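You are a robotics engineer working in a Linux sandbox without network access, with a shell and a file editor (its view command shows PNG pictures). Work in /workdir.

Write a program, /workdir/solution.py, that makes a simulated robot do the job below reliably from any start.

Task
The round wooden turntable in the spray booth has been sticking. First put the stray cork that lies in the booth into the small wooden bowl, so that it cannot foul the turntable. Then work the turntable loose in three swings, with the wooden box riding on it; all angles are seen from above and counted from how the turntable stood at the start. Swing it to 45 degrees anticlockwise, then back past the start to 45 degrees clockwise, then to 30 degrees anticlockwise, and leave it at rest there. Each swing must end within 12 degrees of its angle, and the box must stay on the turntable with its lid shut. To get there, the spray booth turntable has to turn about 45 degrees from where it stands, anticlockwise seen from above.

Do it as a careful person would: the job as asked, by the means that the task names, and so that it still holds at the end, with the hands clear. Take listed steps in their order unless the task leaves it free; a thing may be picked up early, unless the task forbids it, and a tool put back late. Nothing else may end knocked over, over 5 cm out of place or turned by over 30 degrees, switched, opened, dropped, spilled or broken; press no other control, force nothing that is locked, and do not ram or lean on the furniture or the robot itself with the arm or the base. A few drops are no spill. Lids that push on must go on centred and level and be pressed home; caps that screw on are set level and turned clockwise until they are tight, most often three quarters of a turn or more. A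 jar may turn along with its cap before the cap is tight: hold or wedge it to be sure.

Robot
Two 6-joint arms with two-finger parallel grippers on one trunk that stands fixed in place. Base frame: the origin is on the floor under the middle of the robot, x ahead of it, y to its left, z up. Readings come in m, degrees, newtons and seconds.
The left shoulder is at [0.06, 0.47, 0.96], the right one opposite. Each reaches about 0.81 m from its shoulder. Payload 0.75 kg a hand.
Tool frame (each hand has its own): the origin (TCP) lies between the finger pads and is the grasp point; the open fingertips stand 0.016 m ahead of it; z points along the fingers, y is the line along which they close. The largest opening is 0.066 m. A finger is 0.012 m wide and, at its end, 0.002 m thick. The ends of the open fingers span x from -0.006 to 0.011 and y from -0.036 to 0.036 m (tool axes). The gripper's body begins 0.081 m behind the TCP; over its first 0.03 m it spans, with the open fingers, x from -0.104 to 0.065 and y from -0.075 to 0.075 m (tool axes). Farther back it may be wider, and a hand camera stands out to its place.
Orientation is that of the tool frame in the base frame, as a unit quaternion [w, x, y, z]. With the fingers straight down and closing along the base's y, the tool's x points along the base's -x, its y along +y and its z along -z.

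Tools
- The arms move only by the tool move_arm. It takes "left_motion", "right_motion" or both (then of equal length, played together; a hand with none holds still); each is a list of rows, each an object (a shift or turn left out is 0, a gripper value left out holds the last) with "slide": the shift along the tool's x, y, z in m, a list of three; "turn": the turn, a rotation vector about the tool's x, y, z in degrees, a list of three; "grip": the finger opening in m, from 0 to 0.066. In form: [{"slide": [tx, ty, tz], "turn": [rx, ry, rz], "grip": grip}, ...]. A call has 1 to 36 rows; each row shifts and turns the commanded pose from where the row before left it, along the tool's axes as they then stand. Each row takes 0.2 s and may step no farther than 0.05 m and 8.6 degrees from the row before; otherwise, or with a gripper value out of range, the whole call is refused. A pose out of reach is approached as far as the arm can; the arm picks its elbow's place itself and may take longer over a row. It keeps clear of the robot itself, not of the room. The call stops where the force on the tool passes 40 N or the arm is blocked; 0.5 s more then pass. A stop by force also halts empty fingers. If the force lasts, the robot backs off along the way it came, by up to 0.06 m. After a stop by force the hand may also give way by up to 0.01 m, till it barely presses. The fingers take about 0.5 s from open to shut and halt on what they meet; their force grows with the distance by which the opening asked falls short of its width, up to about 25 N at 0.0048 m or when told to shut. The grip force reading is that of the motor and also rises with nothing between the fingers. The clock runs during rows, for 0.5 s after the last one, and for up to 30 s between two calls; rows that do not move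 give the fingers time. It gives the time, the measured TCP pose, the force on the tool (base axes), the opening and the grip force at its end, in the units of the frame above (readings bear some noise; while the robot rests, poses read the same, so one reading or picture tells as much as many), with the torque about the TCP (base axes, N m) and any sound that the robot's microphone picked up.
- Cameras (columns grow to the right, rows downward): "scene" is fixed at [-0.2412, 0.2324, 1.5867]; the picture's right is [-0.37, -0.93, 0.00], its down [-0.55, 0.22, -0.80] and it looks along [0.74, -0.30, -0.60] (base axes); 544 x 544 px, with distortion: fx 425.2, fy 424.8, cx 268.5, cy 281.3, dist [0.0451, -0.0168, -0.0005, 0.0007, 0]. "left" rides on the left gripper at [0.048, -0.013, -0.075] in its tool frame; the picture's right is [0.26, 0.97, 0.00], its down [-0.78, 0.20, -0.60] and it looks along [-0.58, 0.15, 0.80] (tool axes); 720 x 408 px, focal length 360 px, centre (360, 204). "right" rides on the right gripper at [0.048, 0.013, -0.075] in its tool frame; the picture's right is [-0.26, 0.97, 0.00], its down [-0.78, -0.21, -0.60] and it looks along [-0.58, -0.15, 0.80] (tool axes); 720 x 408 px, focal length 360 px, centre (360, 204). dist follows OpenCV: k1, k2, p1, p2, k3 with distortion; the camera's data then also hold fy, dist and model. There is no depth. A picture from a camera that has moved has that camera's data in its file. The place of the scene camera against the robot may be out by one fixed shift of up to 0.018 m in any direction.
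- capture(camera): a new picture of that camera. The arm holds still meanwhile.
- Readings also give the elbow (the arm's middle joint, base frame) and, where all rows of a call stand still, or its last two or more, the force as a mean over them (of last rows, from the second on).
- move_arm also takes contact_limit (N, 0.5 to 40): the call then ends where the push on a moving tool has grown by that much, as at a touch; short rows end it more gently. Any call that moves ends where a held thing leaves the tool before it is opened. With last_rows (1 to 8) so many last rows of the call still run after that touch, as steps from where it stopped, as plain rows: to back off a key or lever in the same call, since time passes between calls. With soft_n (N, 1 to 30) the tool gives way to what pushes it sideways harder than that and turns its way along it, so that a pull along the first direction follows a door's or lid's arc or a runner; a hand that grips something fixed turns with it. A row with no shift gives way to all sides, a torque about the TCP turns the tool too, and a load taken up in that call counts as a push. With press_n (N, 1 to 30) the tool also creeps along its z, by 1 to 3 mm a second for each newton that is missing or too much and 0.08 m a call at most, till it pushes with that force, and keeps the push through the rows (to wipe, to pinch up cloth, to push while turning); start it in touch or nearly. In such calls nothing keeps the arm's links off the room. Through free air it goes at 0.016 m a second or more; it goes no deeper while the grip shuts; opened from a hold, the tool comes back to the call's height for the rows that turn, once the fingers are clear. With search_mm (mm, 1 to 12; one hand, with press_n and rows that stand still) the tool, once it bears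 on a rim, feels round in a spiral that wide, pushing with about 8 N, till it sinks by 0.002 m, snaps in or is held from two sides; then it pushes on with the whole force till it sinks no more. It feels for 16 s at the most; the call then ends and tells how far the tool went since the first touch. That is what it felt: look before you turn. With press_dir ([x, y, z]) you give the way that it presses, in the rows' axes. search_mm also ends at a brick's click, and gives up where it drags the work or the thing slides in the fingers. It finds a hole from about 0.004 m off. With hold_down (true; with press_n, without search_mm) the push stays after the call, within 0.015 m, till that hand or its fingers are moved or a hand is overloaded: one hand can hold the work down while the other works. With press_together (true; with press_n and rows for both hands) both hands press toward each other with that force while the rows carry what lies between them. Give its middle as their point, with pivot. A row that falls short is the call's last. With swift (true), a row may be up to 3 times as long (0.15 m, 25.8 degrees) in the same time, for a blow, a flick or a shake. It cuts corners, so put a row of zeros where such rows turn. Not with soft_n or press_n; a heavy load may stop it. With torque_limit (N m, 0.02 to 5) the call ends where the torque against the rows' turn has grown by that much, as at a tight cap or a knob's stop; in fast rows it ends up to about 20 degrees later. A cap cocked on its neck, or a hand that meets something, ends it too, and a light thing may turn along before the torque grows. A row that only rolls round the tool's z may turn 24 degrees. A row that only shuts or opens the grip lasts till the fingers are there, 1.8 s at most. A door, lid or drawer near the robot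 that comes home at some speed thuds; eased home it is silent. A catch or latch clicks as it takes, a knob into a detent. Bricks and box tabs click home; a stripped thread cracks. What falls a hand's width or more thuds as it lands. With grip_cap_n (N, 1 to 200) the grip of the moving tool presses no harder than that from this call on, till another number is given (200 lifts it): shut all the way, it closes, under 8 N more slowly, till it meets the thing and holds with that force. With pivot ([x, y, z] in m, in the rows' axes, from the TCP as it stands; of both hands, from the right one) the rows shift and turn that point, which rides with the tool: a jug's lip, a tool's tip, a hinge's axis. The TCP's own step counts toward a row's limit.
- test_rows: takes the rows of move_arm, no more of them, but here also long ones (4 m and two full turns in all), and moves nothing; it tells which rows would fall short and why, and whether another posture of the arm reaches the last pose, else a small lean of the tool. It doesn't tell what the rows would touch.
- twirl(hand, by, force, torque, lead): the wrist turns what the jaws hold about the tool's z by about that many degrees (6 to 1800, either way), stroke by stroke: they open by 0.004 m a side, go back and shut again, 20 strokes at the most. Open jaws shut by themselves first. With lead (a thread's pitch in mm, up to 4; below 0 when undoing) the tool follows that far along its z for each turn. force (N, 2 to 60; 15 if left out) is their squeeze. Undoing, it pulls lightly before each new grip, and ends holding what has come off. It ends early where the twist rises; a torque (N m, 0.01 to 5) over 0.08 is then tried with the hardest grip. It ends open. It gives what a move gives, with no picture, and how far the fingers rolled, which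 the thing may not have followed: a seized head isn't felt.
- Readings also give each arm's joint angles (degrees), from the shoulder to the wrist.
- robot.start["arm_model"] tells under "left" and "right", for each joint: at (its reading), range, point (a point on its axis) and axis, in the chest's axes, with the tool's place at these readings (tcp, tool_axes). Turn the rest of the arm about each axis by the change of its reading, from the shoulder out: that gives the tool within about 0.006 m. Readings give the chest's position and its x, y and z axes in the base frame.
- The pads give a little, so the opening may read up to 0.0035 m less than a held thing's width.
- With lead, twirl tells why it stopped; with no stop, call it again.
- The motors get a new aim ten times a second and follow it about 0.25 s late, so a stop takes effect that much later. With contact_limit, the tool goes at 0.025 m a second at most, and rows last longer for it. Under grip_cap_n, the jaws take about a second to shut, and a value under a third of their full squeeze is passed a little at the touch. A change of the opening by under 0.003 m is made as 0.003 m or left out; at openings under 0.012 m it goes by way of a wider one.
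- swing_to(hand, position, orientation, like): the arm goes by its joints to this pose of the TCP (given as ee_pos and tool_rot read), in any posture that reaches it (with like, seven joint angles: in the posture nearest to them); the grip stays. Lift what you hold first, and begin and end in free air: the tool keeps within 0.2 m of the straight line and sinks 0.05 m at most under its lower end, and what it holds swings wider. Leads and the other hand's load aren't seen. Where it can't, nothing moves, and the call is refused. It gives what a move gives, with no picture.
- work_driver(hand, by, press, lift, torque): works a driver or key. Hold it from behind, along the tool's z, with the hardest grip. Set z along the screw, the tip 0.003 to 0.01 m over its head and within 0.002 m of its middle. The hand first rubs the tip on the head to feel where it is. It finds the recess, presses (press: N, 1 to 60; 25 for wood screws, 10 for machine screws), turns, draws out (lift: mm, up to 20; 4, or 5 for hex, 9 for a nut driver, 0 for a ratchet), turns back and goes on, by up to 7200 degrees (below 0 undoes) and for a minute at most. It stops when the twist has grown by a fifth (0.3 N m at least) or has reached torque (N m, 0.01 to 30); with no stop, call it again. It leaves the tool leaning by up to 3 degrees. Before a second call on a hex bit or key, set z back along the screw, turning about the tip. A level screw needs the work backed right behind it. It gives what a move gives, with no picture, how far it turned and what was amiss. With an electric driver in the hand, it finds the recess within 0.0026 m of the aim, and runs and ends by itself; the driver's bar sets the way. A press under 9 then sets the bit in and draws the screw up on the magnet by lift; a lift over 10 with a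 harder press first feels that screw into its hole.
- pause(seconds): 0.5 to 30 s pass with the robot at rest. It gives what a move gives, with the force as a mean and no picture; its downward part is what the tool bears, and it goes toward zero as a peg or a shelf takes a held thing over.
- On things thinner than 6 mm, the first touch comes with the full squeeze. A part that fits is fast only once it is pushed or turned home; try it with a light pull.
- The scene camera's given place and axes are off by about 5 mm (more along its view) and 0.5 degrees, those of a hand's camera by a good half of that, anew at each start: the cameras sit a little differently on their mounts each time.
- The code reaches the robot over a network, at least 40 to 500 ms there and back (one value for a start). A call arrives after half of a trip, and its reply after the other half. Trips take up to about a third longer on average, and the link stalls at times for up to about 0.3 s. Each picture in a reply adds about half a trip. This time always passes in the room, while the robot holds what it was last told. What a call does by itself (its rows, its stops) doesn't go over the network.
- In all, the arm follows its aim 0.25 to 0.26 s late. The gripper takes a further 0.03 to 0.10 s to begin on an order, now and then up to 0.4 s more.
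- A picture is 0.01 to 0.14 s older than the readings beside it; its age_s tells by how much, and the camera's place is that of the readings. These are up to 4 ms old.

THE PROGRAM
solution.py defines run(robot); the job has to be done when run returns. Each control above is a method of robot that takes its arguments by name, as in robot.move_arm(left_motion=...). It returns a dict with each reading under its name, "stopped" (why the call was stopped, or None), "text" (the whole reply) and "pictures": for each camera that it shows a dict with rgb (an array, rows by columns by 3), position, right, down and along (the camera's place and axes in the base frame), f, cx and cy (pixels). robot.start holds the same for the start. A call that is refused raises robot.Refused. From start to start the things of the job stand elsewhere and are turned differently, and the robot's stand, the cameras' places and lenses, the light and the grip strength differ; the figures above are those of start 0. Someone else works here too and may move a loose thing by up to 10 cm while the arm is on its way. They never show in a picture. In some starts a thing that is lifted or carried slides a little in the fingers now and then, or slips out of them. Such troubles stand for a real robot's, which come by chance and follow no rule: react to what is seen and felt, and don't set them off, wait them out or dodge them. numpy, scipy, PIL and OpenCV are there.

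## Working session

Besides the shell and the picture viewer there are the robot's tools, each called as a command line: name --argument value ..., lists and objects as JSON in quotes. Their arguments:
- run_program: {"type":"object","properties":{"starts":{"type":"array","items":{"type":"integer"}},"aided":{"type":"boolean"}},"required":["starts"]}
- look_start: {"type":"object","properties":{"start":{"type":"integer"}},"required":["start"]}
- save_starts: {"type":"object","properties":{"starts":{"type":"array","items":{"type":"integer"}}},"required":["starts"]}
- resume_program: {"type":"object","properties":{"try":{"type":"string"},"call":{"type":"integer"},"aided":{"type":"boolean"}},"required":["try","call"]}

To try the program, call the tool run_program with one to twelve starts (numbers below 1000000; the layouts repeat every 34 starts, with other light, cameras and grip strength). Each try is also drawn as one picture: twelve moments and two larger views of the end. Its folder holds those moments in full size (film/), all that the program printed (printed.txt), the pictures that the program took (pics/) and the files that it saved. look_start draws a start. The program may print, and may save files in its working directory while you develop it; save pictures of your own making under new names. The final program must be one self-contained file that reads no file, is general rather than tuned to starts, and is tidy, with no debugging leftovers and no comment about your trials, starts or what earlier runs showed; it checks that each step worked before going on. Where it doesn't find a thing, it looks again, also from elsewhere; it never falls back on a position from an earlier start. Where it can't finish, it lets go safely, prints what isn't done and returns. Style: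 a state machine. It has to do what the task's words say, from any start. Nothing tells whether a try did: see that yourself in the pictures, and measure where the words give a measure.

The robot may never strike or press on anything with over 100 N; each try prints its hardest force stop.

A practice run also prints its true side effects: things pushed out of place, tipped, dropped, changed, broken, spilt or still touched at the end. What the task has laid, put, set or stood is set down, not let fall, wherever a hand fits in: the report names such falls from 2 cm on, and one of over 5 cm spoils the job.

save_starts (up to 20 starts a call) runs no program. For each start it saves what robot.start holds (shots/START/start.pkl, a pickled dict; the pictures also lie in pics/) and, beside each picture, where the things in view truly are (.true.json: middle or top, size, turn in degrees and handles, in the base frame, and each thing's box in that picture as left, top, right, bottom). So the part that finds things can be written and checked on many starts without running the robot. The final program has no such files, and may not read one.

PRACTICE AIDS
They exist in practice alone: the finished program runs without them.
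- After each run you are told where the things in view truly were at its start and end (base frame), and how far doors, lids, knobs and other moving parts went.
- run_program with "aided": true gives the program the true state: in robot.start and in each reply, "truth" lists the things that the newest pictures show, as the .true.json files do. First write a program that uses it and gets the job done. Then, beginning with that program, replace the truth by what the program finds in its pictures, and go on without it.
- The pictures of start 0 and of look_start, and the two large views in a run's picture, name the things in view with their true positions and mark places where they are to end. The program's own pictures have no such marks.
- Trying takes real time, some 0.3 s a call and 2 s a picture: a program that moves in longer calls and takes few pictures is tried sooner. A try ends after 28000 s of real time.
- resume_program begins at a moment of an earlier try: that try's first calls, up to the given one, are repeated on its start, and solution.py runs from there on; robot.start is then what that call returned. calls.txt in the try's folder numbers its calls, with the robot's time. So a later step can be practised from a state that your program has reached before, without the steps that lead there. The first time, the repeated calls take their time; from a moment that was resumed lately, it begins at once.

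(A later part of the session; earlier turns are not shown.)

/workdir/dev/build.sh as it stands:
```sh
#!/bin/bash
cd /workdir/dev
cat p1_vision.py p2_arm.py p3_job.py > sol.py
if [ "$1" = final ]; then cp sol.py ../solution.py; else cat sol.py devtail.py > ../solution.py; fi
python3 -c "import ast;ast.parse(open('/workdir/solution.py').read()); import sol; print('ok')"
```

```bash
cd /workdir/dev && cat p3_job.py
```

```text
# ---------------------------------------------------------------- the job

SAFE_HEIGHT = 1.055  # the fingertips pass over the box
CARRY_HEIGHT = BOWL.height + 0.014  # of the held cork's lowest point
# In the tool frame: where the cork is pinched, and how far short of that the hand stops to look.
PINCH, STAND_OFFS = np.array([0, 0, 0.008]), ((-0.02, 0, 0.075), (-0.005, 0, 0.04))
TOUCH_GRIP, HOLD_GRIP = 5, 15
# How far short of the bowl the hand sees it best past the held cork, and where else to try.
BOWL_LOOK, OTHER_BOWL_LOOKS, CARRY_LEAN = 0.054, (0.0, 0.11), 40
RELEASE_OPENING = 0.009  # more would put the flared fingers on the bowl's rim
PRESS_RADIUS, PRESS_LEAN, PRESS_FORCE = 0.132, 25, 8
SWING_LEAD = 2.5  # degrees by which the disc trails the fingertips
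TOUCH_HEIGHT = DISC_TOP + 0.019  # of the TCP, with the shut fingertips on the disc
# The gap between the fingers lies to the left of the way that the hand points.
LOOK_ROLL = -11
# Places to survey from: heading and distance from the shoulder, height, lean, roll.
SURVEY = [(-20, 0.29, 1.17, 0, 0), (-40, 0.29, 1.17, 0, 0), (-56, 0.29, 1.15, 0, 0), (0, 0.28, 1.15, 0, 5),
          (-30, 0.42, 1.17, 5, 0), (-38, 0.42, 1.13, 5, -22), (-8, 0.42, 1.15, 5, 15)]

Grasp = namedtuple("Grasp", "lean veer roll opening")
# The held cork's points and middle in the tool frame, the pose in which it was taken, and by how
# much the hand's readings were too high there.
Hold = namedtuple("Hold", "points middle taken height_error")


class Job:
    """The state machine. Each state is a method that gives the next one, or None at the end."""

    VISITS = 8  # to one state, within one step of the job

    def __init__(self, robot):
        self.robot, self.arm, self.booth = robot, Arm(robot, "left"), Booth()
        self.mount, self.visits = Mount(), Counter()
        self.cork = None  # where it was last seen
        self.cork_heading = None  # the way of its axis, when it lies on its side
        self.bowl_shape = BOWL  # with the slope of its rim, once that has been seen
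        self.bowl_from_afar = None  # where the fixed camera last showed it
        self.grasp, self.failed_grasps, self.hold = None, [], None
        self.released = False  # whether it was last let go within the bowl
        self.cork_done = False
        self.angle = 0.0  # of the turntable, when it was last measured
        self.arc = 0.0  # how far the fingertips have gone round on it since
        self.swings_left = list(SWINGS)
        self.faults = []

    def run(self):
        state = self.clear_the_way
        while state is not None:
            name = state.__name__
            self.visits[name] += 1
            try:
                state = state() if self.visits[name] <= self.VISITS else self.give_up(f"'{name}' kept failing")
            except (Stopped, self.robot.Refused) as why:
                print(f"'{name}' was stopped: {why}")
                state = self.after_stop(state)

    # ---- travelling and looking

    def holding(self):
        return self.hold is not None and 0.018 < self.arm.gap < 0.045

    def picture(self):
        view, pose = View(self.robot.capture(camera="left")["pictures"]["left"]), self.arm.pose
        if self.mount.pictures < 4 and self.arm.gap > OPEN - 0.001:
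            self.mount.learn(view, pose)
        view.origin += pose.rotation @ self.mount.shift
        return view

    def hide_fingers(self, view):
        for corners in finger_corners(self.arm.gap):
            view.hide(corners @ self.arm.pose.rotation.T + self.arm.pose.position, 10)
        return view

    def look(self):
        return self.hide_fingers(self.picture())

    def look_from_afar(self):
        return View(self.robot.capture(camera="scene")["pictures"]["scene"])

    def open_hand(self):
        if self.arm.gap < OPEN - 0.003:
            self.arm.grip(OPEN)

    def rise(self):
        """Lift the hand straight out from among the things, then on till it is above them."""
        here = self.arm.pose
        if here.position[2] < SAFE_HEIGHT - 0.025:
            clear = self.arm.shifted(at_height(here.position, max(here.position[2], BOWL.height + 0.05)))
            above = at_height(here.position, SAFE_HEIGHT + 0.005)
            above -= 0.6 * max(apart(above, self.arm.shoulder) - 0.6, 0) * level(self.arm.heading(above))
            self.arm.move(clear, self.arm.shifted(above), step=0.03)

    def travel(self, goal, within=0.012):
        """Take the empty hand to a pose, over the top of whatever lies between."""
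        here = self.arm.pose
        direct = False
        if self.booth.box is not None:
            rooms = [self.booth.clearance(pose, self.arm.gap) for pose in subdivide([here, goal], 0.02)]
            direct = min(rooms) > np.clip(rooms[-1] - 0.002, 0.015, 0.03)
        if not direct or (apart(here.position, goal.position) > 0.06 and here.position[2] < 0.97):
            self.rise()
            if goal.position[2] < SAFE_HEIGHT:
                self.arm.move(self.arm.eased(Pose(at_height(goal.position, SAFE_HEIGHT), goal.rotation), EASY_SPARE))
        self.arm.move(goal, step=0.03)
        self.arm.settle(goal, within)

    def look_at(self, place, back, height, lean):
        """A picture of a place from this far before it, in the gap between the fingers."""
        point = at_height(place - back * level(self.arm.heading(place)), height)
        pose = self.arm.pose_at(point, lean, veer=LOOK_ROLL)
        while self.booth.clearance(pose, OPEN) < 0.025 and point[2] < SAFE_HEIGHT + 0.03:
            point = point + 0.015 * UP
            pose = self.arm.pose_at(point, lean, veer=LOOK_ROLL)
        self.travel(pose, 0.02)
        self.open_hand()
        return self.look()

    def survey(self, heading):
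        """Pictures of the booth from one place after another, beginning near this heading."""
        for way, distance, height, lean, roll in sorted(SURVEY, key=lambda s: (s[1] > 0.3, abs(s[0] - heading))):
            point = at_height(self.arm.shoulder + distance * level(way), height)
            self.travel(self.arm.pose_at(point, lean, roll=LOOK_ROLL + roll), 0.03)
            self.open_hand()
            yield self.look()
        yield self.look_from_afar()

    def hide_known(self, view, shape, place):
        """Blank out a known thing where it shows in this picture."""
        doubt = 0.01 + 0.08 * apart(place, view.origin)
        seen = find(view, shape, place, doubt, least_visible=0.2)
        points = shape.points if shape.load is None else np.vstack([shape.points, shape.load])
        view.hide(points + (seen.place if seen else place), 3)

    def find_on_floor(self, view, shape, near, within, least_visible):
        margin = shape.radius - 0.03

        def allowed(places):
            return self.booth.inside(places, margin) & (apart(places, self.booth.disc) > DISC_RADIUS + margin)

        self.hide_known(view, DISC, self.booth.disc)
        if shape is CORK:
            self.hide_known(view, BOWL, self.booth.bowl)
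        return find(view, shape, near, within, allowed, least_visible)

    def ranged(self, place, height):
        """A seen place brought to its known height; its distance from the hand is the sure part."""
        hand = self.arm.pose.position
        reach = np.sqrt(max(np.sum((place - hand) ** 2) - (height - hand[2]) ** 2, 1e-6))
        return at_height(hand + reach * level(bearing(place - hand)), height)

    def see_bowl(self, guess, back=0.12, height=1.01):
        """Look at the bowl from near by and note its place.
        Tells whether the cork shows in it; gives None if the bowl is not there."""
        for _ in range(3):
            view = self.look_at(guess, back, height, 15)
            seen = self.find_on_floor(view, BOWL, guess, 0.12, 0.35)
            if seen is None:
                return None
            place = self.ranged(seen.place, BOWL.height)
            moved, guess = apart(place, guess), place
            if moved < 0.03 and seen.visible > 0.6:
                break
        self.booth.bowl, self.bowl_shape = guess, seen.shape
        return bool(cork_match_in_bowl(view, seen.place) > 0.45)

    def see_cork(self, guess):
        """Look at the cork from near by and note how it lies. Tells whether it is there."""
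        for _ in range(3):
            view = self.look_at(guess, 0.09, 0.99, 15)
            if not self.note_cork(view, guess):
                return False
            self.cork = self.ranged(self.cork, CORK.height)
            moved, guess = apart(self.cork, guess), self.cork
            if moved < 0.03:
                break
        return True

    def note_cork(self, view, near):
        """Note the cork's place and how it lies. Tells whether it shows in this picture."""
        seen = self.find_on_floor(view, CORK, near, 0.11, 0.5)
        if seen is None or apart(seen.place, near) > 0.025:
            place = track(view, cork_shape(self.cork_heading), near)
            if place is not None:
                self.cork = place
                return True
        if seen is not None:
            self.cork, self.cork_heading = cork_attitude(view, seen.place)
        return seen is not None

    def see_box(self):
        """The box's place and yaw, from the same spot each time if it shows from there; or None."""
        for back, height in ((0.30, 1.19), (0.26, 1.15), (0.34, 1.17)):
            view = self.look_at(self.booth.disc, back, height, 5)
            seen = find(view, DISC, self.booth.disc, 0.06, least_visible=0.3)
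            if seen is None:
                continue
            place = view.straighten(seen.place, DISC_TOP)
            box = find_box(view, place, 0.021)
            if box is None or box.match < 0.65:
                box = find_box(view, place, 0.105)
            if box is not None:
                return box._replace(place=box.place - place + self.booth.disc)
        return None

    # ---- states: getting ready

    def clear_the_way(self):
        """Draw the idle right hand out of the booth's mouth."""
        right = Arm(self.robot, "right")
        right.play([{}])
        here = right.pose.position
        if here[1] > -0.28:
            back, aside = np.array([0.17, here[1] - 0.03, 1.15]), np.array([0.17, -0.3, 1.15])
            right.move(right.pose_at(back, 0, roll=-30), right.pose_at(aside, 0))
        return self.find_disc

    def find_disc(self):
        for view in self.survey((-20, -38, -5)[(self.visits["find_disc"] - 1) % 3]):
            seen = find(view, DISC, self.arm.shoulder + 0.63 * level(-18), 0.25, least_visible=0.35)
            if seen is not None:
                self.booth.disc = view.grounded(seen.place, DISC_TOP)
                return self.centre_disc
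        return self.give_up("the turntable was not found")

    def centre_disc(self):
        """Pin the axis down by its distance from the hand at two places near the rim."""
        hands, places = [], []
        for side, radius in ((-35, 0.21), (35, 0.21), (-20, 0.25), (20, 0.25), (0, 0.28)):
            self.travel(self.arm.pose_at(self.rim_point(side, radius, SAFE_HEIGHT), 10, roll=LOOK_ROLL + side))
            self.open_hand()
            view = self.look()
            seen = find(view, DISC, self.booth.disc, 0.07, least_visible=0.2)
            if seen is not None:
                face = fit_outline(view, DISC_FACE, at_height(seen.place, DISC_TOP), 0.008, 0.002)
                hands.append(self.arm.pose.position)
                places.append(self.ranged(face, DISC_TOP))
            if len(places) == 2:
                break
        else:
            return self.find_disc
        centre = np.mean(places, axis=0)
        ways = np.array([level(bearing(centre - hand)) for hand in hands])
        misses = [apart(place, hand) - apart(centre, hand) for place, hand in zip(places, hands)]
        self.booth.disc = centre + np.linalg.solve(ways.T @ ways + np.eye(3), ways.T @ misses)
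        return self.note_box

    def note_box(self):
        """See where the box stands; the turntable's angle is counted from its first yaw."""
        if not self.update_angle():
            return self.find_disc
        return self.swing if self.cork_done else self.find_bowl

    # ---- states: the cork

    def find_bowl(self):
        self.booth.bowl = None
        for view in self.survey(-42):
            seen = self.find_on_floor(view, BOWL, self.booth.disc, 0.5, 0.5)
            filled = None if seen is None else self.see_bowl(view.grounded(seen.place, BOWL.height))
            if filled is not None:
                return self.cork_is_in if filled and self.visits["find_cork"] else self.find_cork
        return self.give_up("the bowl was not found")

    def find_cork(self):
        for view in self.survey(-38 if self.cork is None else self.arm.heading(self.cork)):
            seen = self.find_on_floor(view, CORK, self.booth.disc, 0.5, 0.55)
            if seen is not None and self.see_cork(at_height(seen.place, CORK.height)):
                return self.reach_for_cork
        if self.released:
            print("The cork does not show clearly in the bowl, but it was let go there and lies nowhere else.")
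            return self.cork_is_in
        return self.find_bowl if self.visits["find_cork"] < 4 else self.give_up("the cork was not found")

    def grasp_pose(self, grasp, stand_off=(0, 0, 0)):
        """The pose that has the cork's upper half between the fingertips, or this far short of it."""
        rotation = self.arm.leaning(self.cork, grasp.lean, grasp.veer, grasp.roll)
        height = np.clip(self.cork[2], CORK.height - 0.007, CORK.height + 0.01)
        above = 0.003 if self.cork_heading is None else 0.001
        return Pose(at_height(self.cork, height + above) - rotation @ (PINCH + stand_off), rotation)

    def plan_grasp(self):
        """The grasp that keeps clearest, with a lean near the one needed over the bowl."""
        wanted = min(lean_of(self.arm.pose_at(self.booth.bowl, 20)), 38)

        def awkwardness(grasp):
            pose = self.grasp_pose(grasp)
            (spare, bend), floor = self.arm.posture(pose), floor_clearance(pose, grasp.opening)
            askew = 0
            if self.cork_heading is not None:
                askew = abs(wrap(bearing(pose.rotation[:, 1]) - self.cork_heading, 90))
            return (30000 * max(-0.004 - floor, 0.008 - spare, 0) + 8000 * max(0.006 - floor, 0) + 2 * max(25 - bend, 0)
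                    + 8000 * max(LEAST_SPARE - spare, 0) + 300 * max(EASY_SPARE - spare, 0)
                    + 0.3 * abs(grasp.lean - wanted) + 0.2 * abs(grasp.veer) + 0.2 * abs(grasp.roll)
                    + 0.5 * askew + 700 * (OPEN - grasp.opening))

        def risk(grasp):
            room = min(self.booth.clearance(self.grasp_pose(grasp, stand_off), grasp.opening)
                       for stand_off in (*STAND_OFFS, (0, 0, 0)))
            tried = sum(abs(grasp.roll - other.roll) < 20 and abs(grasp.lean - other.lean) < 10
                        for other in self.failed_grasps)
< truncated lines 303-327 >
... 0.5)
        if seen is None:
            return True
        known = [place for place in (self.booth.bowl, self.bowl_from_afar) if place is not None]
        self.bowl_from_afar = view.on_level(seen.place, BOWL.height)
        return apart(known, self.bowl_from_afar).min() < 0.04

    def reach_for_cork(self):
        """Close in on the cork, looking again at it and at the bowl at each stage."""
        self.released = False
        self.grasp = self.plan_grasp()
        if self.arm.posture(self.grasp_pose(self.grasp))[0] < 0.003:
            return self.give_up("the cork lies out of reach")
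        self.travel(self.grasp_pose(self.grasp, STAND_OFFS[0]), 0.006)
        if self.grasp.opening < OPEN:
            self.arm.grip(self.grasp.opening)
        for stand_off in STAND_OFFS:
            self.arm.settle(self.grasp_pose(self.grasp, stand_off), 0.006)
            if not self.bowl_stays():
                return self.find_bowl
            if not self.cork_stays():
                return self.refind_cork
        return self.take_cork

    def take_cork(self):
        """Bring the fingers round the cork till it shows between them, and grip it gently first."""
        self.failed_grasps.append(self.grasp)
        for slack in (0.004, 0.005, 0.007):
            if not (self.arm.settle(self.grasp_pose(self.grasp), 0.004, step=0.012) and self.cork_stays()):
                return self.refind_cork
            pose = self.arm.pose
            miss = pose.rotation.T @ (self.grasp_pose(self.grasp).position - pose.position)
            if (np.abs(miss) < slack + np.array([0, 0.004, 0.002])).all():
                break
        else:
            return self.refind_cork
        self.arm.grip(0, TOUCH_GRIP)
        if not 0.023 < self.arm.gap < 0.037:
            self.arm.grip(self.grasp.opening)
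            return self.refind_cork
        self.arm.grip(0, HOLD_GRIP)
        self.failed_grasps.pop()
        self.hold = Hold(cork_shape(self.cork_heading).points @ pose.rotation,
                         pose.rotation.T @ (self.cork - pose.position) * (1, 0, 1), pose,
                         np.clip(self.cork[2] - CORK.height, -0.003, 0.008))
        return self.carry_cork

    def refind_cork(self):
        """The cork is not where it was: look about there first."""
        return self.reach_for_cork if self.see_cork(self.cork) else self.find_cork

    def cork_bottom(self, rotation):
        """How far the held cork reaches down from the TCP."""
        return -((self.hold.points + self.hold.middle) @ rotation.T)[:, 2].min()

    def carry_height(self, rotation):
        return CARRY_HEIGHT + self.hold.height_error + self.cork_bottom(rotation)

    def carrying_pose(self, point, lean, higher=0.0):
        rotation = self.arm.pose_at(at_height(point, CARRY_HEIGHT + 0.025), lean).rotation
        return Pose(at_height(point, self.carry_height(rotation) + higher), rotation)

    def carry_to(self, point, lean):
        """Carry the cork to a point, round the turntable. Tells whether it is still held."""
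        here = self.arm.pose
        # On the way out of the bowl the cork must not hook its rim.
        higher = 0.01 if apart(here.position, self.booth.bowl) < BOWL_RADIUS - 0.015 else 0.0
        lifted = at_height(here.position, self.carry_height(here.rotation) + higher)
        self.arm.settle(self.arm.shifted(lifted), 0.007)
        if self.holding():
            poses = [self.carrying_pose(p, lean, higher) for p in self.booth.way_round(lifted, point)]
            self.arm.move(*poses, step=0.025)
            self.arm.settle(poses[-1], 0.01)
        return self.holding()

    def see_bowl_holding(self):
        """Note how the cork now sits in the fingers, and look for the bowl past it.
        Gives the bowl's place (or None) and whether that place is sure."""
        view, pose = self.picture(), self.arm.pose
        shape = CORK._replace(points=self.hold.points @ pose.rotation.T)
        place = pose.position + pose.rotation @ self.hold.middle
        fitted, sharpness = polish(view, shape, place, 0.007, deep=0.2)
        if sharpness > 0.65:
            place = fitted
            self.hold = self.hold._replace(middle=pose.rotation.T @ (place - pose.position))
        self.hide_fingers(view)
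        view.hide(shape.points + place, 8)
        seen = (self.find_on_floor(view, self.bowl_shape, self.booth.bowl, 0.03, 0.2)
                or self.find_on_floor(view, BOWL, self.booth.bowl, 0.12, 0.25))
        if seen is None:
            return None, False
        bowl = at_height(seen.place, np.clip(seen.place[2], BOWL.height - 0.005, BOWL.height + 0.009))
        return bowl, shows_both_flanks(view, seen) or apart(bowl, self.booth.bowl) < 0.012

    def carry_cork(self):
        """Bring the cork up to the bowl and see where the bowl is now."""
        back, others = BOWL_LOOK, list(OTHER_BOWL_LOOKS)
        for _ in range(6):
            if not self.carry_to(self.booth.bowl - back * level(self.arm.heading(self.booth.bowl)), CARRY_LEAN):
                return self.lost_cork
            bowl, sure = self.see_bowl_holding()
            if bowl is not None:
                moved, self.booth.bowl, back = apart(bowl, self.booth.bowl), bowl, BOWL_LOOK
                if sure and moved < 0.025:
                    return self.set_down_cork
            elif others:
                back = others.pop(0)
            else:
                break
        self.put_back_cork()
        return self.find_bowl

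    def plan_release(self, leans):
        """The pose that holds the cork lowest over the bowl's bottom with the fingers clear of it."""
        bowl, gap = self.booth.bowl, self.arm.gap + RELEASE_OPENING
        fingers, options = finger_points(gap), []
        for lean, ahead in grid(leans, span(0.012, 0.004)):
            rotation = self.arm.leaning(bowl, lean)
            spot = bowl + ahead * level(self.arm.heading(bowl)) - rotation @ self.hold.middle
            lowest = bowl[2] - BOWL_HEIGHT + BOWL_BASE + self.cork_bottom(rotation)
            for drop in np.arange(0.002, 0.03, 0.002):
                pose = Pose(at_height(spot, lowest + drop), rotation)
                if bowl_distance(fingers @ rotation.T + pose.position, bowl, hollow=True).min() > 0.004:
                    break
            room = min(self.booth.clearance(pose, self.arm.gap, within_bowl=True), floor_clearance(pose, gap))
            spare = self.arm.posture(pose)[0]
            cost = (1000 * drop + 2000 * max(drop - 0.012, 0) + 300 * abs(ahead)
                    + 0.3 * abs(lean - lean_of(self.hold.taken)) + 5000 * max(0.004 - room, 0)
                    + 3000 * max(LEAST_SPARE - spare, 0) + 900 * max(EASY_SPARE - spare, 0))
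            options.append((cost, pose))
        return min(options, key=lambda option: option[0])[1]

    def set_down_cork(self):
        """Lower the cork into the bowl and let go."""
        release = self.plan_release(np.arange(15, 71, 2.5))
        if self.arm.posture(release)[0] < 0.003:
            return self.give_up("the bowl stands out of reach")
        self.arm.settle(self.carrying_pose(release.position, lean_of(release)), 0.007)
        if not self.holding():
            return self.lost_cork
        # Too little of the rim shows from here to place the bowl; in doubt, draw back to look again.
        bowl, _ = self.see_bowl_holding()
        if (bowl is None or apart(bowl, self.booth.bowl) > 0.03) and self.visits["set_down_cork"] == 1:
            return self.carry_cork
        release = self.plan_release([lean_of(release)])  # the cork may have slid in the fingers
        self.arm.settle(Pose(release.position + 0.014 * UP, release.rotation), 0.005, step=0.012)
        arrived = self.arm.settle(release, 0.005, step=0.008)
        if not self.holding():
            return self.lost_cork
        if not arrived:
            return self.carry_cork
        self.cork, self.released = self.booth.bowl, True
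        self.let_go()
        return self.check_cork

    def let_go(self):
        """Open a little and lift the fingers off the cork: straight up, then up and back."""
        self.arm.grip(self.arm.gap + RELEASE_OPENING)
        self.hold = None
        here = self.arm.pose.position
        way = [here + 0.015 * UP, here + 0.045 * UP - 0.02 * level(self.arm.heading(here))]
        self.arm.move(*map(self.arm.shifted, way), step=0.012)

    def put_back_cork(self):
        """Set the cork down where it was taken from."""
        taken = self.hold.taken
        if self.carry_to(taken.position, lean_of(taken)):
            self.arm.settle(taken, 0.005, step=0.012)
        self.let_go()

    def lost_cork(self):
        print("The cork has left the fingers; looking for it.")
        self.hold, self.cork = None, self.arm.pose.position
        self.rise()
        self.open_hand()
        return self.check_cork

    def check_cork(self):
        """See whether the cork lies in the bowl, from a second place if need be."""
        for back, height in ((0.12, 1.01), (0.08, 1.0)):
            filled = self.see_bowl(self.booth.bowl, back, height)
            if filled is None:
                return self.find_bowl
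            if filled:
                return self.cork_is_in
        return self.find_cork

    def cork_is_in(self):
        self.cork_done = True
        self.visits.clear()
        return self.note_box

    # ---- states: the turntable

    def rim_point(self, degrees, radius, height):
        """A point over the turntable, this far round it from the side that faces the shoulder."""
        way = self.arm.heading(self.booth.disc) + 180 + degrees
        return at_height(self.booth.disc + radius * level(way), height)

    def pressing_pose(self, degrees, height):
        return self.arm.pose_at(self.rim_point(degrees, PRESS_RADIUS, height), PRESS_LEAN)

    def rim_angle(self):
        """How far round the turntable the hand is."""
        return wrap(bearing(self.arm.pose.position - self.booth.disc) - self.arm.heading(self.booth.disc) - 180, 360)

    def box_after(self, degrees):
        """The box's place once the disc has turned this far."""
        return self.booth.disc + turn("z", degrees) @ (self.booth.box.place - self.booth.disc)

    def plan_stroke(self, wanted):
        """Where round the disc to begin a stroke: about its near side, and clear of the box."""
        def cost(middle):
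            room = min(box_distance(hand_points(self.pressing_pose(middle + (part - 0.5) * wanted, TOUCH_HEIGHT), 0),
                                    self.box_after(part * wanted)).min() for part in (0, 0.5, 1))
            return abs(middle) + 5000 * max(0.005 - room, 0)

        return min(span(45, 15), key=cost) - wanted / 2

    def drag_to(self, degrees):
        """Take the disc along with the pressing fingertips, till they are this far round."""
        start, height = self.rim_angle(), self.arm.pose.position[2]
        angles = np.linspace(start, degrees, int(abs(degrees - start) / 5) + 2)[1:]
        try:
            self.arm.press_along(PRESS_FORCE, [self.pressing_pose(angle, height) for angle in angles])
        finally:
            self.arc += self.rim_angle() - start

    def swing(self):
        """Press the shut fingertips on the disc and take it round towards the next angle."""
        short = self.swings_left[0] - self.angle
        wanted = float(np.clip(short + np.sign(short) * SWING_LEAD, -100, 100))
        self.arm.grip(0)
        self.travel(self.pressing_pose(self.plan_stroke(wanted), TOUCH_HEIGHT + 0.025))
        for rows in (15, 5, 5, 5):
            height = self.arm.pose.position[2]
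            self.arm.press_along(PRESS_FORCE, still_rows=rows)
            if self.arm.pose.position[2] > height - 0.0015:
                break
        if abs(self.arm.pose.position[2] - TOUCH_HEIGHT) > 0.015:
            print("The fingertips did not land on the disc; looking at it again.")
            return self.centre_disc
        end = self.rim_angle() + wanted
        if abs(wanted) > 25:
            self.drag_to(end - np.sign(wanted) * 12)
        self.drag_to(end)
        return self.measure_swing

    def update_angle(self):
        """Reckon the disc's angle from the box's yaw and the fingertips' arc. Tells if the box shows."""
        box = self.see_box()
        if box is None:
            return False
        slip = wrap(box.yaw - (self.booth.box or box).yaw - self.arc, 180)
        if self.booth.box is not None and apart(box.place, self.box_after(self.arc + slip)) > 0.03:
            slip = 0.0  # the box was moved, so its yaw tells nothing
        elif abs(slip) < 7:
            slip *= 0.75  # the two agree within their errors
        self.angle += self.arc + slip
        self.arc, self.booth.box = 0.0, box
        return True

    def measure_swing(self):
        """Go on with this swing if it is short, else with the next."""
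        if not self.update_angle():
            return self.give_up("the box no longer shows on the turntable")
        goal = self.swings_left[0]
        short = (goal - self.angle) * np.sign(goal)
        if short > 5:
            return self.swing
        print(f"The swing to {goal:.0f} degrees ended at {self.angle:.0f}.")
        if short < -SWING_LIMIT:
            self.faults.append(f"the swing to {goal:.0f} degrees went too far")
            if len(self.swings_left) == 1:
                return self.swing
        self.swings_left.pop(0)
        self.visits.clear()
        return self.swing if self.swings_left else self.finish

    # ---- states: trouble and the end

    def after_stop(self, state):
        """The state to go on with when a move has ended early."""
        if state == self.swing:
            return self.measure_swing if self.arc else self.swing
        if self.hold is not None:
            return self.carry_cork if self.holding() else self.lost_cork
        if state in (self.reach_for_cork, self.take_cork):
            return self.refind_cork
        return self.check_cork if state == self.set_down_cork else state

    def give_up(self, why):
        self.faults.append(why)
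        self.visits.clear()
        return self.finish

    def finish(self):
        """Let go of the cork if it is held, lift the hand clear and report."""
        for step in (self.put_back_cork, self.rise) if self.holding() else (self.rise,):
            try:
                step()
            except (Stopped, self.robot.Refused) as why:
                self.faults.append(f"the hand could not be brought clear ({why})")
        if not self.cork_done:
            self.faults.append("the cork is not in the bowl")
        self.faults += [f"the swing to {goal:.0f} degrees was not made" for goal in self.swings_left]
        if self.faults:
            print("Not done: " + "; ".join(self.faults) + ".")
        else:
            print("Done: the cork is in the bowl and the turntable has made its three swings.")


def run(robot):
    Job(robot).run()
```

run_program --starts '[215,244,249,257,247,252,240,262,272]' --aided true

```text
start 215: the program ran to its end; ended at 152 s after 75 calls; force stops 0; side effects: none; picture: runs/025_start215/film.png
truly, at the start (base frame, m): bottle cork middle [0.623, -0.019, 0.887], turned -30.0 degrees; nut bowl middle [0.461, -0.068, 0.891], turned -137.0 degrees; spray booth turntable middle [0.64, 0.25, 0.906], turned to 0.0 degrees (shut 0.0, open 360.0); settled paint tin middle [0.42, -0.45, 0.927], turned -90.0 degrees; resin inlay tile middle [0.43, -0.85, 0.888], turned -82.0 degrees; tin shaker door middle [0.629, -0.454, 1.101], turned to 0.0 degrees (shut 0.0, open 110.0); curing box door middle [0.629, -0.855, 1.066], turned to 0.0 degrees (shut 0.0, open 110.0); curing box start button middle [0.634, -0.828, 0.906], slid to -0.0 (shut 0.0, open 0.004); keepsake box lid middle [0.638, 0.25,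 0.996], turned to -0.0 degrees (shut 0.0, open 100.0); curing box stop button middle [0.634, -0.872, 0.906], slid to -0.0 (shut 0.0, open 0.004); spray booth fan switch middle [0.331, -0.18, 1.156], turned to -0.0 degrees (shut 0.0, open 50.0); keepsake box middle [0.64, 0.25, 0.954], turned -90.0 degrees
truly, at the end (base frame, m): bottle cork middle [0.454, -0.058, 0.894], turned -38.0 degrees; nut bowl middle [0.461, -0.068, 0.891], turned -136.0 degrees; spray booth turntable middle [0.64, 0.25, 0.906], turned to 29.4 degrees (shut 0.0, open 360.0); settled paint tin middle [0.42, -0.45, 0.927], turned -90.0 degrees; resin inlay tile middle [0.43, -0.85, 0.888], turned -82.0 degrees; tin shaker door middle [0.629, -0.454, 1.101], turned to 0.0 degrees (shut 0.0, open 110.0); curing box door middle [0.629, -0.855, 1.066], turned to 0.0 degrees (shut 0.0, open 110.0); keepsake box lid middle [0.638, 0.249, 0.996], turned to -0.0 degrees (shut 0.0, open 100.0); curing box start button middle [0.634, -0.828, 0.906], slid to -0.0 (shut 0.0, open 0.004); curing box stop button middle [0.634, -0.872, 0.906], slid to -0.0 (shut 0.0, open 0.004); keepsake box middle [0.64, 0.25, 0.954], turned -61.0 degrees
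truly, parts that move: spray booth turntable turns from 0 (shut) to 360 (open) degrees: 0 at the start, -44.9 to 46.7 on the way, 29.4 at the end; tin shaker door turns from 0 (shut) to 110 (open) degrees: 0 at the start, 0 to 0 on the way, 0 at the end; curing box door turns from 0 (shut) to 110 (open) degrees: 0 at the start, 0 to 0 on the way, 0 at the end; curing box start button slides from 0 (shut) to 4 (open) mm: -0 at the start, -0 to -0 on the way, -0 at the end; keepsake box lid turns from 0 (shut) to 100 (open) degrees: -0 at the start, -0 to -0 on the way, -0 at the end; curing box stop button slides from 0 (shut) to 4 (open) mm: -0 at the start, -0 to -0 on the way, -0 at the end; spray booth fan switch turns from 0 (shut) to 50 (open) degrees: -0 at the start, -0 to -0 on the way, -0 at the end; lacquer spray can button slides from 0 (shut) to 3 (open) mm: -0 at the start, -0 to -0 on the way, -0 at the end
The swing to 45 degrees ended at 45.
The swing to -45 degrees ended at -44.
The swing to 30 degrees ended at 30.
Done: the cork is in the bowl and the turntable has made its three swings.

start 244: the program ran to its end; ended at 152 s after 75 calls; force stops 0; side effects: none; picture: runs/025_start244/film.png
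truly, at the start (base frame, m): bottle cork middle [0.53, 0.06, 0.887], turned 91.0 degrees; nut bowl middle [0.585, -0.048, 0.891], turned -20.0 degrees; spray booth turntable middle [0.64, 0.25, 0.906], turned to 0.0 degrees (shut 0.0, open 360.0); spray booth fan switch middle [0.331, -0.18, 1.156], turned to -0.0 degrees (shut 0.0, open 50.0); keepsake box lid middle [0.638, 0.25, 0.996], turned to -0.0 degrees (shut 0.0, open 100.0); keepsake box middle [0.64, 0.25, 0.954], turned -90.0 degrees; settled paint tin middle [0.42, -0.45, 0.927], turned -90.0 degrees
truly, at the end (base frame, m): bottle cork middle [0.593, -0.05, 0.894], turned 45.0 degrees; nut bowl middle [0.585, -0.048, 0.891], turned -20.0 degrees; spray booth turntable middle [0.64, 0.25, 0.906], turned to 29.9 degrees (shut 0.0, open 360.0); spray booth fan switch middle [0.331, -0.18, 1.156], turned to -0.0 degrees (shut 0.0, open 50.0); keepsake box lid middle [0.638, 0.249, 0.996], turned to -0.0 degrees (shut 0.0, open 100.0); settled paint tin middle [0.42, -0.45, 0.927], turned -90.0 degrees; keepsake box middle [0.64, 0.25, 0.954], turned -60.0 degrees
truly, parts that move: spray booth turntable turns from 0 (shut) to 360 (open) degrees: 0 at the start, -47.1 to 48 on the way, 29.9 at the end; spray booth fan switch turns from 0 (shut) to 50 (open) degrees: -0 at the start, -0 to -0 on the way, -0 at the end; keepsake box lid turns from 0 (shut) to 100 (open) degrees: -0 at the start, -0 to -0 on the way, -0 at the end; lacquer spray can button slides from 0 (shut) to 3 (open) mm: -0 at the start, -0 to -0 on the way, -0 at the end; tin shaker door turns from 0 (shut) to 110 (open) degrees: 0 at the start, 0 to 0 on the way, 0 at the end
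The swing to 45 degrees ended at 47.
The swing to -45 degrees ended at -44.
The swing to 30 degrees ended at 31.
Done: the cork is in the bowl and the turntable has made its three swings.

start 249: the program ran to its end; ended at 145 s after 75 calls; force stops 0; side effects: none; picture: runs/025_start249/film.png
truly, at the start (base frame, m): bottle cork middle [0.623, -0.019, 0.887], turned -30.0 degrees; nut bowl middle [0.461, -0.068, 0.891], turned -137.0 degrees; spray booth turntable middle [0.64, 0.25, 0.906], turned to 0.0 degrees (shut 0.0, open 360.0); settled paint tin middle [0.42, -0.45, 0.927], turned -90.0 degrees; keepsake box lid middle [0.638, 0.25, 0.996], turned to -0.0 degrees (shut 0.0, open 100.0); resin inlay tile middle [0.43, -0.85, 0.888], turned -82.0 degrees; keepsake box middle [0.64, 0.25, 0.954], turned -90.0 degrees; tin shaker door middle [0.629, -0.454, 1.101], turned to 0.0 degrees (shut 0.0, open 110.0); curing box door middle [0.629, -0.855, 1.066], turned to 0.0 degrees (shut 0.0, open 110.0); curing box start button middle [0.634, -0.828, 0.906], slid to -0.0 (shut 0.0, open 0.004); curing box stop button middle [0.634, -0.872, 0.906], slid to -0.0 (shut 0.0, open 0.004)
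truly, at the end (base frame, m): bottle cork middle [0.453, -0.063, 0.894], turned -33.0 degrees; nut bowl middle [0.461, -0.068, 0.891], turned -137.0 degrees; spray booth turntable middle [0.64, 0.25, 0.906], turned to 30.1 degrees (shut 0.0, open 360.0); settled paint tin middle [0.42, -0.45, 0.927], turned -90.0 degrees; resin inlay tile middle [0.43, -0.85, 0.888], turned -82.0 degrees; tin shaker door middle [0.629, -0.454, 1.101], turned to 0.0 degrees (shut 0.0, open 110.0); curing box door middle [0.629, -0.855, 1.066], turned to 0.0 degrees (shut 0.0, open 110.0); keepsake box lid middle [0.638, 0.249, 0.996], turned to -0.0 degrees (shut 0.0, open 100.0); curing box start button middle [0.634, -0.828, 0.906], slid to -0.0 (shut 0.0, open 0.004); curing box stop button middle [0.634, -0.872, 0.906], slid to -0.0 (shut 0.0, open 0.004); keepsake box middle [0.64, 0.25, 0.954], turned -60.0 degrees
truly, parts that move: spray booth turntable turns from 0 (shut) to 360 (open) degrees: 0 at the start, -46.8 to 47.6 on the way, 30.1 at the end; keepsake box lid turns from 0 (shut) to 100 (open) degrees: -0 at the start, -0 to -0 on the way, -0 at the end; tin shaker door turns from 0 (shut) to 110 (open) degrees: 0 at the start, 0 to 0 on the way, 0 at the end; curing box door turns from 0 (shut) to 110 (open) degrees: 0 at the start, 0 to 0 on the way, 0 at the end; curing box start button slides from 0 (shut) to 4 (open) mm: -0 at the start, -0 to -0 on the way, -0 at the end; curing box stop button slides from 0 (shut) to 4 (open) mm: -0 at the start, -0 to -0 on the way, -0 at the end; spray booth fan switch turns from 0 (shut) to 50 (open) degrees: -0 at the start, -0 to -0 on the way, -0 at the end; lacquer spray can button slides from 0 (shut) to 3 (open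) mm: -0 at the start, -0 to -0 on the way, -0 at the end
The swing to 45 degrees ended at 47.
The swing to -45 degrees ended at -45.
The swing to 30 degrees ended at 31.
Done: the cork is in the bowl and the turntable has made its three swings.

start 257: the program ran to its end; ended at 142 s after 86 calls; force stops 0; side effects: none; picture: runs/025_start257/film.png
truly, at the start (base frame, m): bottle cork middle [0.638, 0.032, 0.887], turned -53.0 degrees; nut bowl middle [0.463, 0.087, 0.891], turned -9.0 degrees; spray booth turntable middle [0.59, 0.3, 0.906], turned to 0.0 degrees (shut 0.0, open 360.0); settled paint tin middle [0.37, -0.4, 0.927], turned -90.0 degrees; tin shaker door middle [0.579, -0.404, 1.101], turned to 0.0 degrees (shut 0.0, open 110.0); keepsake box lid middle [0.588, 0.3, 0.996], turned to -0.0 degrees (shut 0.0, open 100.0); keepsake box middle [0.59, 0.3, 0.954], turned -90.0 degrees; spray booth fan switch middle [0.281, -0.13, 1.156], turned to -0.0 degrees (shut 0.0, open 50.0); tin shaker stop button middle [0.584, -0.422, 0.912], slid to -0.0 (shut 0.0, open 0.004); tin shaker start button middle [0.584, -0.378, 0.912], slid to -0.0 (shut 0.0, open 0.004); resin inlay tile middle [0.38, -0.8, 0.888], turned -82.0 degrees; curing box door middle [0.579, -0.805, 1.066], turned to 0.0 degrees (shut 0.0, open 110.0)
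truly, at the end (base frame, m): bottle cork middle [0.458, 0.091, 0.894], turned -60.0 degrees; nut bowl middle [0.463, 0.087, 0.891], turned -9.0 degrees; spray booth turntable middle [0.59, 0.3, 0.906], turned to 31.4 degrees (shut 0.0, open 360.0); settled paint tin middle [0.37, -0.4, 0.927], turned -90.0 degrees; tin shaker door middle [0.579, -0.404, 1.101], turned to 0.0 degrees (shut 0.0, open 110.0); spray booth fan switch middle [0.281, -0.13, 1.156], turned to -0.0 degrees (shut 0.0, open 50.0); keepsake box lid middle [0.588, 0.299, 0.996], turned to -0.0 degrees (shut 0.0, open 100.0); tin shaker stop button middle [0.584, -0.422, 0.912], slid to -0.0 (shut 0.0, open 0.004); tin shaker start button middle [0.584, -0.378, 0.912], slid to -0.0 (shut 0.0, open 0.004); keepsake box middle [0.59, 0.3, 0.954], turned -59.0 degrees; resin inlay tile middle [0.38, -0.8, 0.888], turned -82.0 degrees; curing box door middle [0.579, -0.805, 1.066], turned to 0.0 degrees (shut 0.0, open 110.0)
truly, parts that move: spray booth turntable turns from 0 (shut) to 360 (open) degrees: 0 at the start, -45.1 to 45.2 on the way, 31.4 at the end; tin shaker door turns from 0 (shut) to 110 (open) degrees: 0 at the start, 0 to 0 on the way, 0 at the end; keepsake box lid turns from 0 (shut) to 100 (open) degrees: -0 at the start, -0 to -0 on the way, -0 at the end; spray booth fan switch turns from 0 (shut) to 50 (open) degrees: -0 at the start, -0 to -0 on the way, -0 at the end; tin shaker stop button slides from 0 (shut) to 4 (open) mm: -0 at the start, -0 to -0 on the way, -0 at the end; tin shaker start button slides from 0 (shut) to 4 (open) mm: -0 at the start, -0 to -0 on the way, -0 at the end; curing box door turns from 0 (shut) to 110 (open) degrees: 0 at the start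, 0 to 0 on the way, 0 at the end; lacquer spray can button slides from 0 (shut) to 3 (open) mm: -0 at the start, -0 to -0 on the way, -0 at the end
The swing to 45 degrees ended at 44.
The swing to -45 degrees ended at -40.
The swing to 30 degrees ended at 31.
Done: the cork is in the bowl and the turntable has made its three swings.

start 247: the program ran to its end; ended at 169 s after 81 calls; force stops 0; side effects: none; picture: runs/025_start247/film.png
truly, at the start (base frame, m): bottle cork middle [0.501, 0.12, 0.887], turned 172.0 degrees; nut bowl middle [0.598, -0.016, 0.891], turned 81.0 degrees; spray booth turntable middle [0.64, 0.25, 0.906], turned to 0.0 degrees (shut 0.0, open 360.0); spray booth fan switch middle [0.331, -0.18, 1.156], turned to -0.0 degrees (shut 0.0, open 50.0); keepsake box lid middle [0.638, 0.25, 0.996], turned to -0.0 degrees (shut 0.0, open 100.0); keepsake box middle [0.64, 0.25, 0.954], turned -90.0 degrees
truly, at the end (base frame, m): bottle cork middle [0.597, -0.018, 0.894], turned 140.0 degrees; nut bowl middle [0.598, -0.016, 0.891], turned 81.0 degrees; spray booth turntable middle [0.64, 0.25, 0.906], turned to 28.3 degrees (shut 0.0, open 360.0); spray booth fan switch middle [0.331, -0.18, 1.156], turned to -0.0 degrees (shut 0.0, open 50.0); keepsake box lid middle [0.638, 0.249, 0.996], turned to -0.0 degrees (shut 0.0, open 100.0); settled paint tin middle [0.42, -0.45, 0.927], turned -90.0 degrees; keepsake box middle [0.64, 0.25, 0.954], turned -62.0 degrees
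truly, parts that move: spray booth turntable turns from 0 (shut) to 360 (open) degrees: 0 at the start, -45.3 to 45.9 on the way, 28.3 at the end; spray booth fan switch turns from 0 (shut) to 50 (open) degrees: -0 at the start, -0 to -0 on the way, -0 at the end; keepsake box lid turns from 0 (shut) to 100 (open) degrees: -0 at the start, -0 to -0 on the way, -0 at the end; lacquer spray can button slides from 0 (shut) to 3 (open) mm: -0 at the start, -0 to -0 on the way, -0 at the end
The swing to 45 degrees ended at 44.
The swing to -45 degrees ended at -43.
The swing to 30 degrees ended at 28.
Done: the cork is in the bowl and the turntable has made its three swings.

start 252: the program ran to its end; ended at 148 s after 82 calls; force stops 0; side effects: none; picture: runs/025_start252/film.png
truly, at the start (base frame, m): bottle cork middle [0.556, 0.3, 0.887], turned -116.0 degrees; nut bowl middle [0.605, 0.041, 0.891], turned 80.0 degrees; spray booth turntable middle [0.74, 0.3, 0.906], turned to 0.0 degrees (shut 0.0, open 360.0); settled paint tin middle [0.52, -0.4, 0.927], turned -90.0 degrees; spray booth fan switch middle [0.431, -0.13, 1.156], turned to -0.0 degrees (shut 0.0, open 50.0); keepsake box lid middle [0.738, 0.3, 0.996], turned to -0.0 degrees (shut 0.0, open 100.0); tin shaker door middle [0.729, -0.404, 1.101], turned to 0.0 degrees (shut 0.0, open 110.0); keepsake box middle [0.74, 0.3, 0.954], turned -90.0 degrees
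truly, at the end (base frame, m): bottle cork middle [0.611, 0.037, 0.894], turned -133.0 degrees; nut bowl middle [0.605, 0.041, 0.891], turned 80.0 degrees; spray booth turntable middle [0.74, 0.3, 0.906], turned to 31.6 degrees (shut 0.0, open 360.0); settled paint tin middle [0.52, -0.4, 0.927], turned -90.0 degrees; keepsake box lid middle [0.738, 0.299, 0.996], turned to -0.0 degrees (shut 0.0, open 100.0); spray booth fan switch middle [0.431, -0.13, 1.156], turned to -0.0 degrees (shut 0.0, open 50.0); keepsake box middle [0.74, 0.3, 0.954], turned -58.0 degrees; tin shaker door middle [0.729, -0.404, 1.101], turned to 0.0 degrees (shut 0.0, open 110.0)
truly, parts that move: spray booth turntable turns from 0 (shut) to 360 (open) degrees: 0 at the start, -48.9 to 47.5 on the way, 31.6 at the end; spray booth fan switch turns from 0 (shut) to 50 (open) degrees: -0 at the start, -0 to -0 on the way, -0 at the end; keepsake box lid turns from 0 (shut) to 100 (open) degrees: -0 at the start, -0 to -0 on the way, -0 at the end; tin shaker door turns from 0 (shut) to 110 (open) degrees: 0 at the start, 0 to 0 on the way, 0 at the end; lacquer spray can button slides from 0 (shut) to 3 (open) mm: -0 at the start, -0 to -0 on the way, -0 at the end; tin shaker start button slides from 0 (shut) to 4 (open) mm: -0 at the start, -0 to -0 on the way, -0 at the end
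The swing to 45 degrees ended at 46.
The swing to -45 degrees ended at -46.
The swing to 30 degrees ended at 32.
Done: the cork is in the bowl and the turntable has made its three swings.

start 240: the program ran to its end; ended at 138 s after 77 calls; force stops 0; side effects: none; picture: runs/025_start240/film.png
truly, at the start (base frame, m): bottle cork middle [0.58, 0.046, 0.887], turned -115.0 degrees; nut bowl middle [0.577, -0.079, 0.891], turned -172.0 degrees; spray booth turntable middle [0.74, 0.25, 0.906], turned to 0.0 degrees (shut 0.0, open 360.0); spray booth fan switch middle [0.431, -0.18, 1.156], turned to -0.0 degrees (shut 0.0, open 50.0); drying rag middle [0.252, 0.61, 1.118], its own corners [[0.159, 0.601, 1.013], [0.343, 0.592, 1.031], [0.336, 0.626, 1.022], [0.15, 0.611, 1.04]], 14% lying open
truly, at the end (base frame, m): bottle cork middle [0.579, -0.081, 0.894], turned -122.0 degrees; nut bowl middle [0.577, -0.079, 0.891], turned -172.0 degrees; spray booth turntable middle [0.74, 0.25, 0.906], turned to 28.6 degrees (shut 0.0, open 360.0); spray booth fan switch middle [0.431, -0.18, 1.156], turned to -0.0 degrees (shut 0.0, open 50.0); drying rag middle [0.252, 0.61, 1.118], its own corners [[0.159, 0.601, 1.013], [0.343, 0.592, 1.031], [0.336, 0.626, 1.022], [0.15, 0.611, 1.04]], 14% lying open; keepsake box lid middle [0.738, 0.249, 0.996], turned to -0.0 degrees (shut 0.0, open 100.0); keepsake box middle [0.74, 0.25, 0.954], turned -61.0 degrees; settled paint tin middle [0.52, -0.45, 0.927], turned -90.0 degrees
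truly, parts that move: spray booth turntable turns from 0 (shut) to 360 (open) degrees: 0 at the start, -49.3 to 46.6 on the way, 28.6 at the end; spray booth fan switch turns from 0 (shut) to 50 (open) degrees: -0 at the start, -0 to -0 on the way, -0 at the end; keepsake box lid turns from 0 (shut) to 100 (open) degrees: -0 at the start, -0 to -0 on the way, -0 at the end; lacquer spray can button slides from 0 (shut) to 3 (open) mm: -0 at the start, -0 to -0 on the way, -0 at the end
The swing to 45 degrees ended at 44.
The swing to -45 degrees ended at -45.
The swing to 30 degrees ended at 29.
Done: the cork is in the bowl and the turntable has made its three swings.

start 262: the program ran to its end; ended at 160 s after 81 calls; force stops 0; side effects: none; picture: runs/025_start262/film.png
truly, at the start (base frame, m): bottle cork middle [0.479, 0.049, 0.887], turned 178.0 degrees; nut bowl middle [0.633, -0.012, 0.891], turned -169.0 degrees; spray booth turntable middle [0.74, 0.25, 0.906], turned to 0.0 degrees (shut 0.0, open 360.0); spray booth fan switch middle [0.431, -0.18, 1.156], turned to -0.0 degrees (shut 0.0, open 50.0); keepsake box lid middle [0.738, 0.25, 0.996], turned to -0.0 degrees (shut 0.0, open 100.0)
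truly, at the end (base frame, m): bottle cork middle [0.646, -0.016, 0.894], turned -175.0 degrees; nut bowl middle [0.633, -0.011, 0.891], turned -168.0 degrees; spray booth turntable middle [0.74, 0.25, 0.906], turned to 34.3 degrees (shut 0.0, open 360.0); spray booth fan switch middle [0.431, -0.18, 1.156], turned to -0.0 degrees (shut 0.0, open 50.0); keepsake box lid middle [0.738, 0.249, 0.996], turned to -0.0 degrees (shut 0.0, open 100.0); keepsake box middle [0.74, 0.25, 0.954], turned -56.0 degrees; settled paint tin middle [0.52, -0.45, 0.927], turned -90.0 degrees
truly, parts that move: spray booth turntable turns from 0 (shut) to 360 (open) degrees: 0 at the start, -49.7 to 47.2 on the way, 34.3 at the end; spray booth fan switch turns from 0 (shut) to 50 (open) degrees: -0 at the start, -0 to -0 on the way, -0 at the end; keepsake box lid turns from 0 (shut) to 100 (open) degrees: -0 at the start, -0 to -0 on the way, -0 at the end; lacquer spray can button slides from 0 (shut) to 3 (open) mm: -0 at the start, -0 to -0 on the way, -0 at the end
The swing to 45 degrees ended at 47.
The swing to -45 degrees ended at -51.
The swing to 30 degrees ended at 35.
Done: the cork is in the bowl and the turntable has made its three swings.

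start 272: the program ran to its end; ended at 155 s after 89 calls; force stops 0; side effects: none; picture: runs/025_start272/film.png
truly, at the start (base frame, m): bottle cork middle [0.418, 0.292, 0.887], turned -105.0 degrees; nut bowl middle [0.58, -0.005, 0.891], turned 166.0 degrees; spray booth turntable middle [0.64, 0.25, 0.906], turned to 0.0 degrees (shut 0.0, open 360.0); settled paint tin middle [0.42, -0.45, 0.927], turned -90.0 degrees; spray booth fan switch middle [0.331, -0.18, 1.156], turned to -0.0 degrees (shut 0.0, open 50.0); tin shaker door middle [0.629, -0.454, 1.101], turned to 0.0 degrees (shut 0.0, open 110.0); keepsake box lid middle [0.638, 0.25, 0.996], turned to -0.0 degrees (shut 0.0, open 100.0); keepsake box middle [0.64, 0.25, 0.954], turned -90.0 degrees; tin shaker stop button middle [0.634, -0.472, 0.912], slid to -0.0 (shut 0.0, open 0.004); tin shaker start button middle [0.634, -0.428, 0.912], slid to -0.0 (shut 0.0, open 0.004)
truly, at the end (base frame, m): bottle cork middle [0.586, -0.009, 0.894], turned -116.0 degrees; nut bowl middle [0.58, -0.005, 0.891], turned 166.0 degrees; spray booth turntable middle [0.64, 0.25, 0.906], turned to 30.5 degrees (shut 0.0, open 360.0); settled paint tin middle [0.42, -0.45, 0.927], turned -90.0 degrees; spray booth fan switch middle [0.331, -0.18, 1.156], turned to -0.0 degrees (shut 0.0, open 50.0); tin shaker door middle [0.629, -0.454, 1.101], turned to 0.0 degrees (shut 0.0, open 110.0); keepsake box lid middle [0.638, 0.249, 0.996], turned to -0.0 degrees (shut 0.0, open 100.0); keepsake box middle [0.64, 0.25, 0.954], turned -60.0 degrees; tin shaker stop button middle [0.634, -0.472, 0.912], slid to -0.0 (shut 0.0, open 0.004); tin shaker start button middle [0.634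, -0.428, 0.912], slid to -0.0 (shut 0.0, open 0.004)
truly, parts that move: spray booth turntable turns from 0 (shut) to 360 (open) degrees: 0 at the start, -48.2 to 49 on the way, 30.5 at the end; spray booth fan switch turns from 0 (shut) to 50 (open) degrees: -0 at the start, -0 to -0 on the way, -0 at the end; tin shaker door turns from 0 (shut) to 110 (open) degrees: 0 at the start, 0 to 0 on the way, 0 at the end; keepsake box lid turns from 0 (shut) to 100 (open) degrees: -0 at the start, -0 to -0 on the way, -0 at the end; tin shaker stop button slides from 0 (shut) to 4 (open) mm: -0 at the start, -0 to -0 on the way, -0 at the end; tin shaker start button slides from 0 (shut) to 4 (open) mm: -0 at the start, -0 to -0 on the way, -0 at the end; lacquer spray can button slides from 0 (shut) to 3 (open) mm: -0 at the start, -0 to -0 on the way, -0 at the end
The swing to 45 degrees ended at 48.
The swing to -45 degrees ended at -45.
The swing to 30 degrees ended at 31.
Done: the cork is in the bowl and the turntable has made its three swings.
```

```bash
cd /workdir/dev && cp sol.py sol_v5.py && ./build.sh final && cd /workdir && wc -l solution.py && echo "--- leftovers:"; grep -n -i "truth\|pickle\|open(\|trace\|debug\|imwrite\|start [0-9]\|trial" solution.py; echo "--- long:"; awk 'length>120 {print FILENAME": "FNR}' solution.py; echo "--- flakes:"; python3 -m pyflakes solution.py 2>&1 | head; python3 - <<'E'
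import ast,re
src=open('/workdir/solution.py').read()
t=ast.parse(src)
names=set()
for n in ast.walk(t):
    if isinstance(n,(ast.FunctionDef,ast.ClassDef)): names.add(n.name)
    if isinstance(n,ast.Name) and isinstance(n.ctx,ast.Store): names.add(n.id)
    if isinstance(n,ast.Attribute) and isinstance(n.ctx,ast.Store): names.add(n.attr)
    if isinstance(n,ast.arg): names.add(n.arg)
print('used once:',[n for n in names if len(re.findall(r'\b'+n+r'\b',src))<2])
E
sed -n '/def risk/,/def reach_for_cork/p' solution.py; tail -8 solution.py; md5sum solution.py
```

```text
ok
1301 solution.py
--- leftovers:
--- long:
--- flakes:
python3.13: No module named pyflakes
used once: []
        def risk(grasp):
            room = min(self.booth.clearance(self.grasp_pose(grasp, stand_off), grasp.opening)
                       for stand_off in (*STAND_OFFS, (0, 0, 0)))
            tried = sum(abs(grasp.roll - other.roll) < 20 and abs(grasp.lean - other.lean) < 10
                        for other in self.failed_grasps)
            return 3000 * max(0.02 - room, 0) + 9000 * max(0.007 - room, 0) + 15 * tried

        def best_of(leans, veers, rolls):
            grasps = map(Grasp._make, grid(leans, veers, rolls, [OPEN, 0.052]))
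            best, least = None, np.inf
            for cost, grasp in sorted((awkwardness(grasp), grasp) for grasp in grasps):
                if cost > least:
                    break
                cost += risk(grasp)
                if cost < least:
                    best, least = grasp, cost
            return best

        rough = best_of(np.arange(6, 61, 4), span(30, 15), span(105, 15))
        return best_of(rough.lean + span(2, 2), rough.veer + span(7.5, 7.5), rough.roll + span(7.5, 7.5))

    def cork_stays(self):
        """Look at the cork again. Tells whether it is still about where it was."""
        guess = self.cork
        return self.note_cork(self.look(), guess) and apart(self.cork, guess) < 0.025

    def bowl_stays(self):
        """Tells whether the bowl is still about where it was, as far as the fixed camera shows it."""
        view = self.look_from_afar()
        seen = self.find_on_floor(view, BOWL, self.booth.bowl, 0.14, 0.5)
        if seen is None:
            return True
        known = [place for place in (self.booth.bowl, self.bowl_from_afar) if place is not None]
        self.bowl_from_afar = view.on_level(seen.place, BOWL.height)
        return apart(known, self.bowl_from_afar).min() < 0.04

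    def reach_for_cork(self):
        if self.faults:
            print("Not done: " + "; ".join(self.faults) + ".")
        else:
            print("Done: the cork is in the bowl and the turntable has made its three swings.")


def run(robot):
    Job(robot).run()
4c8629aef8e0700eaa8c96fd63b7cafd  solution.py
```

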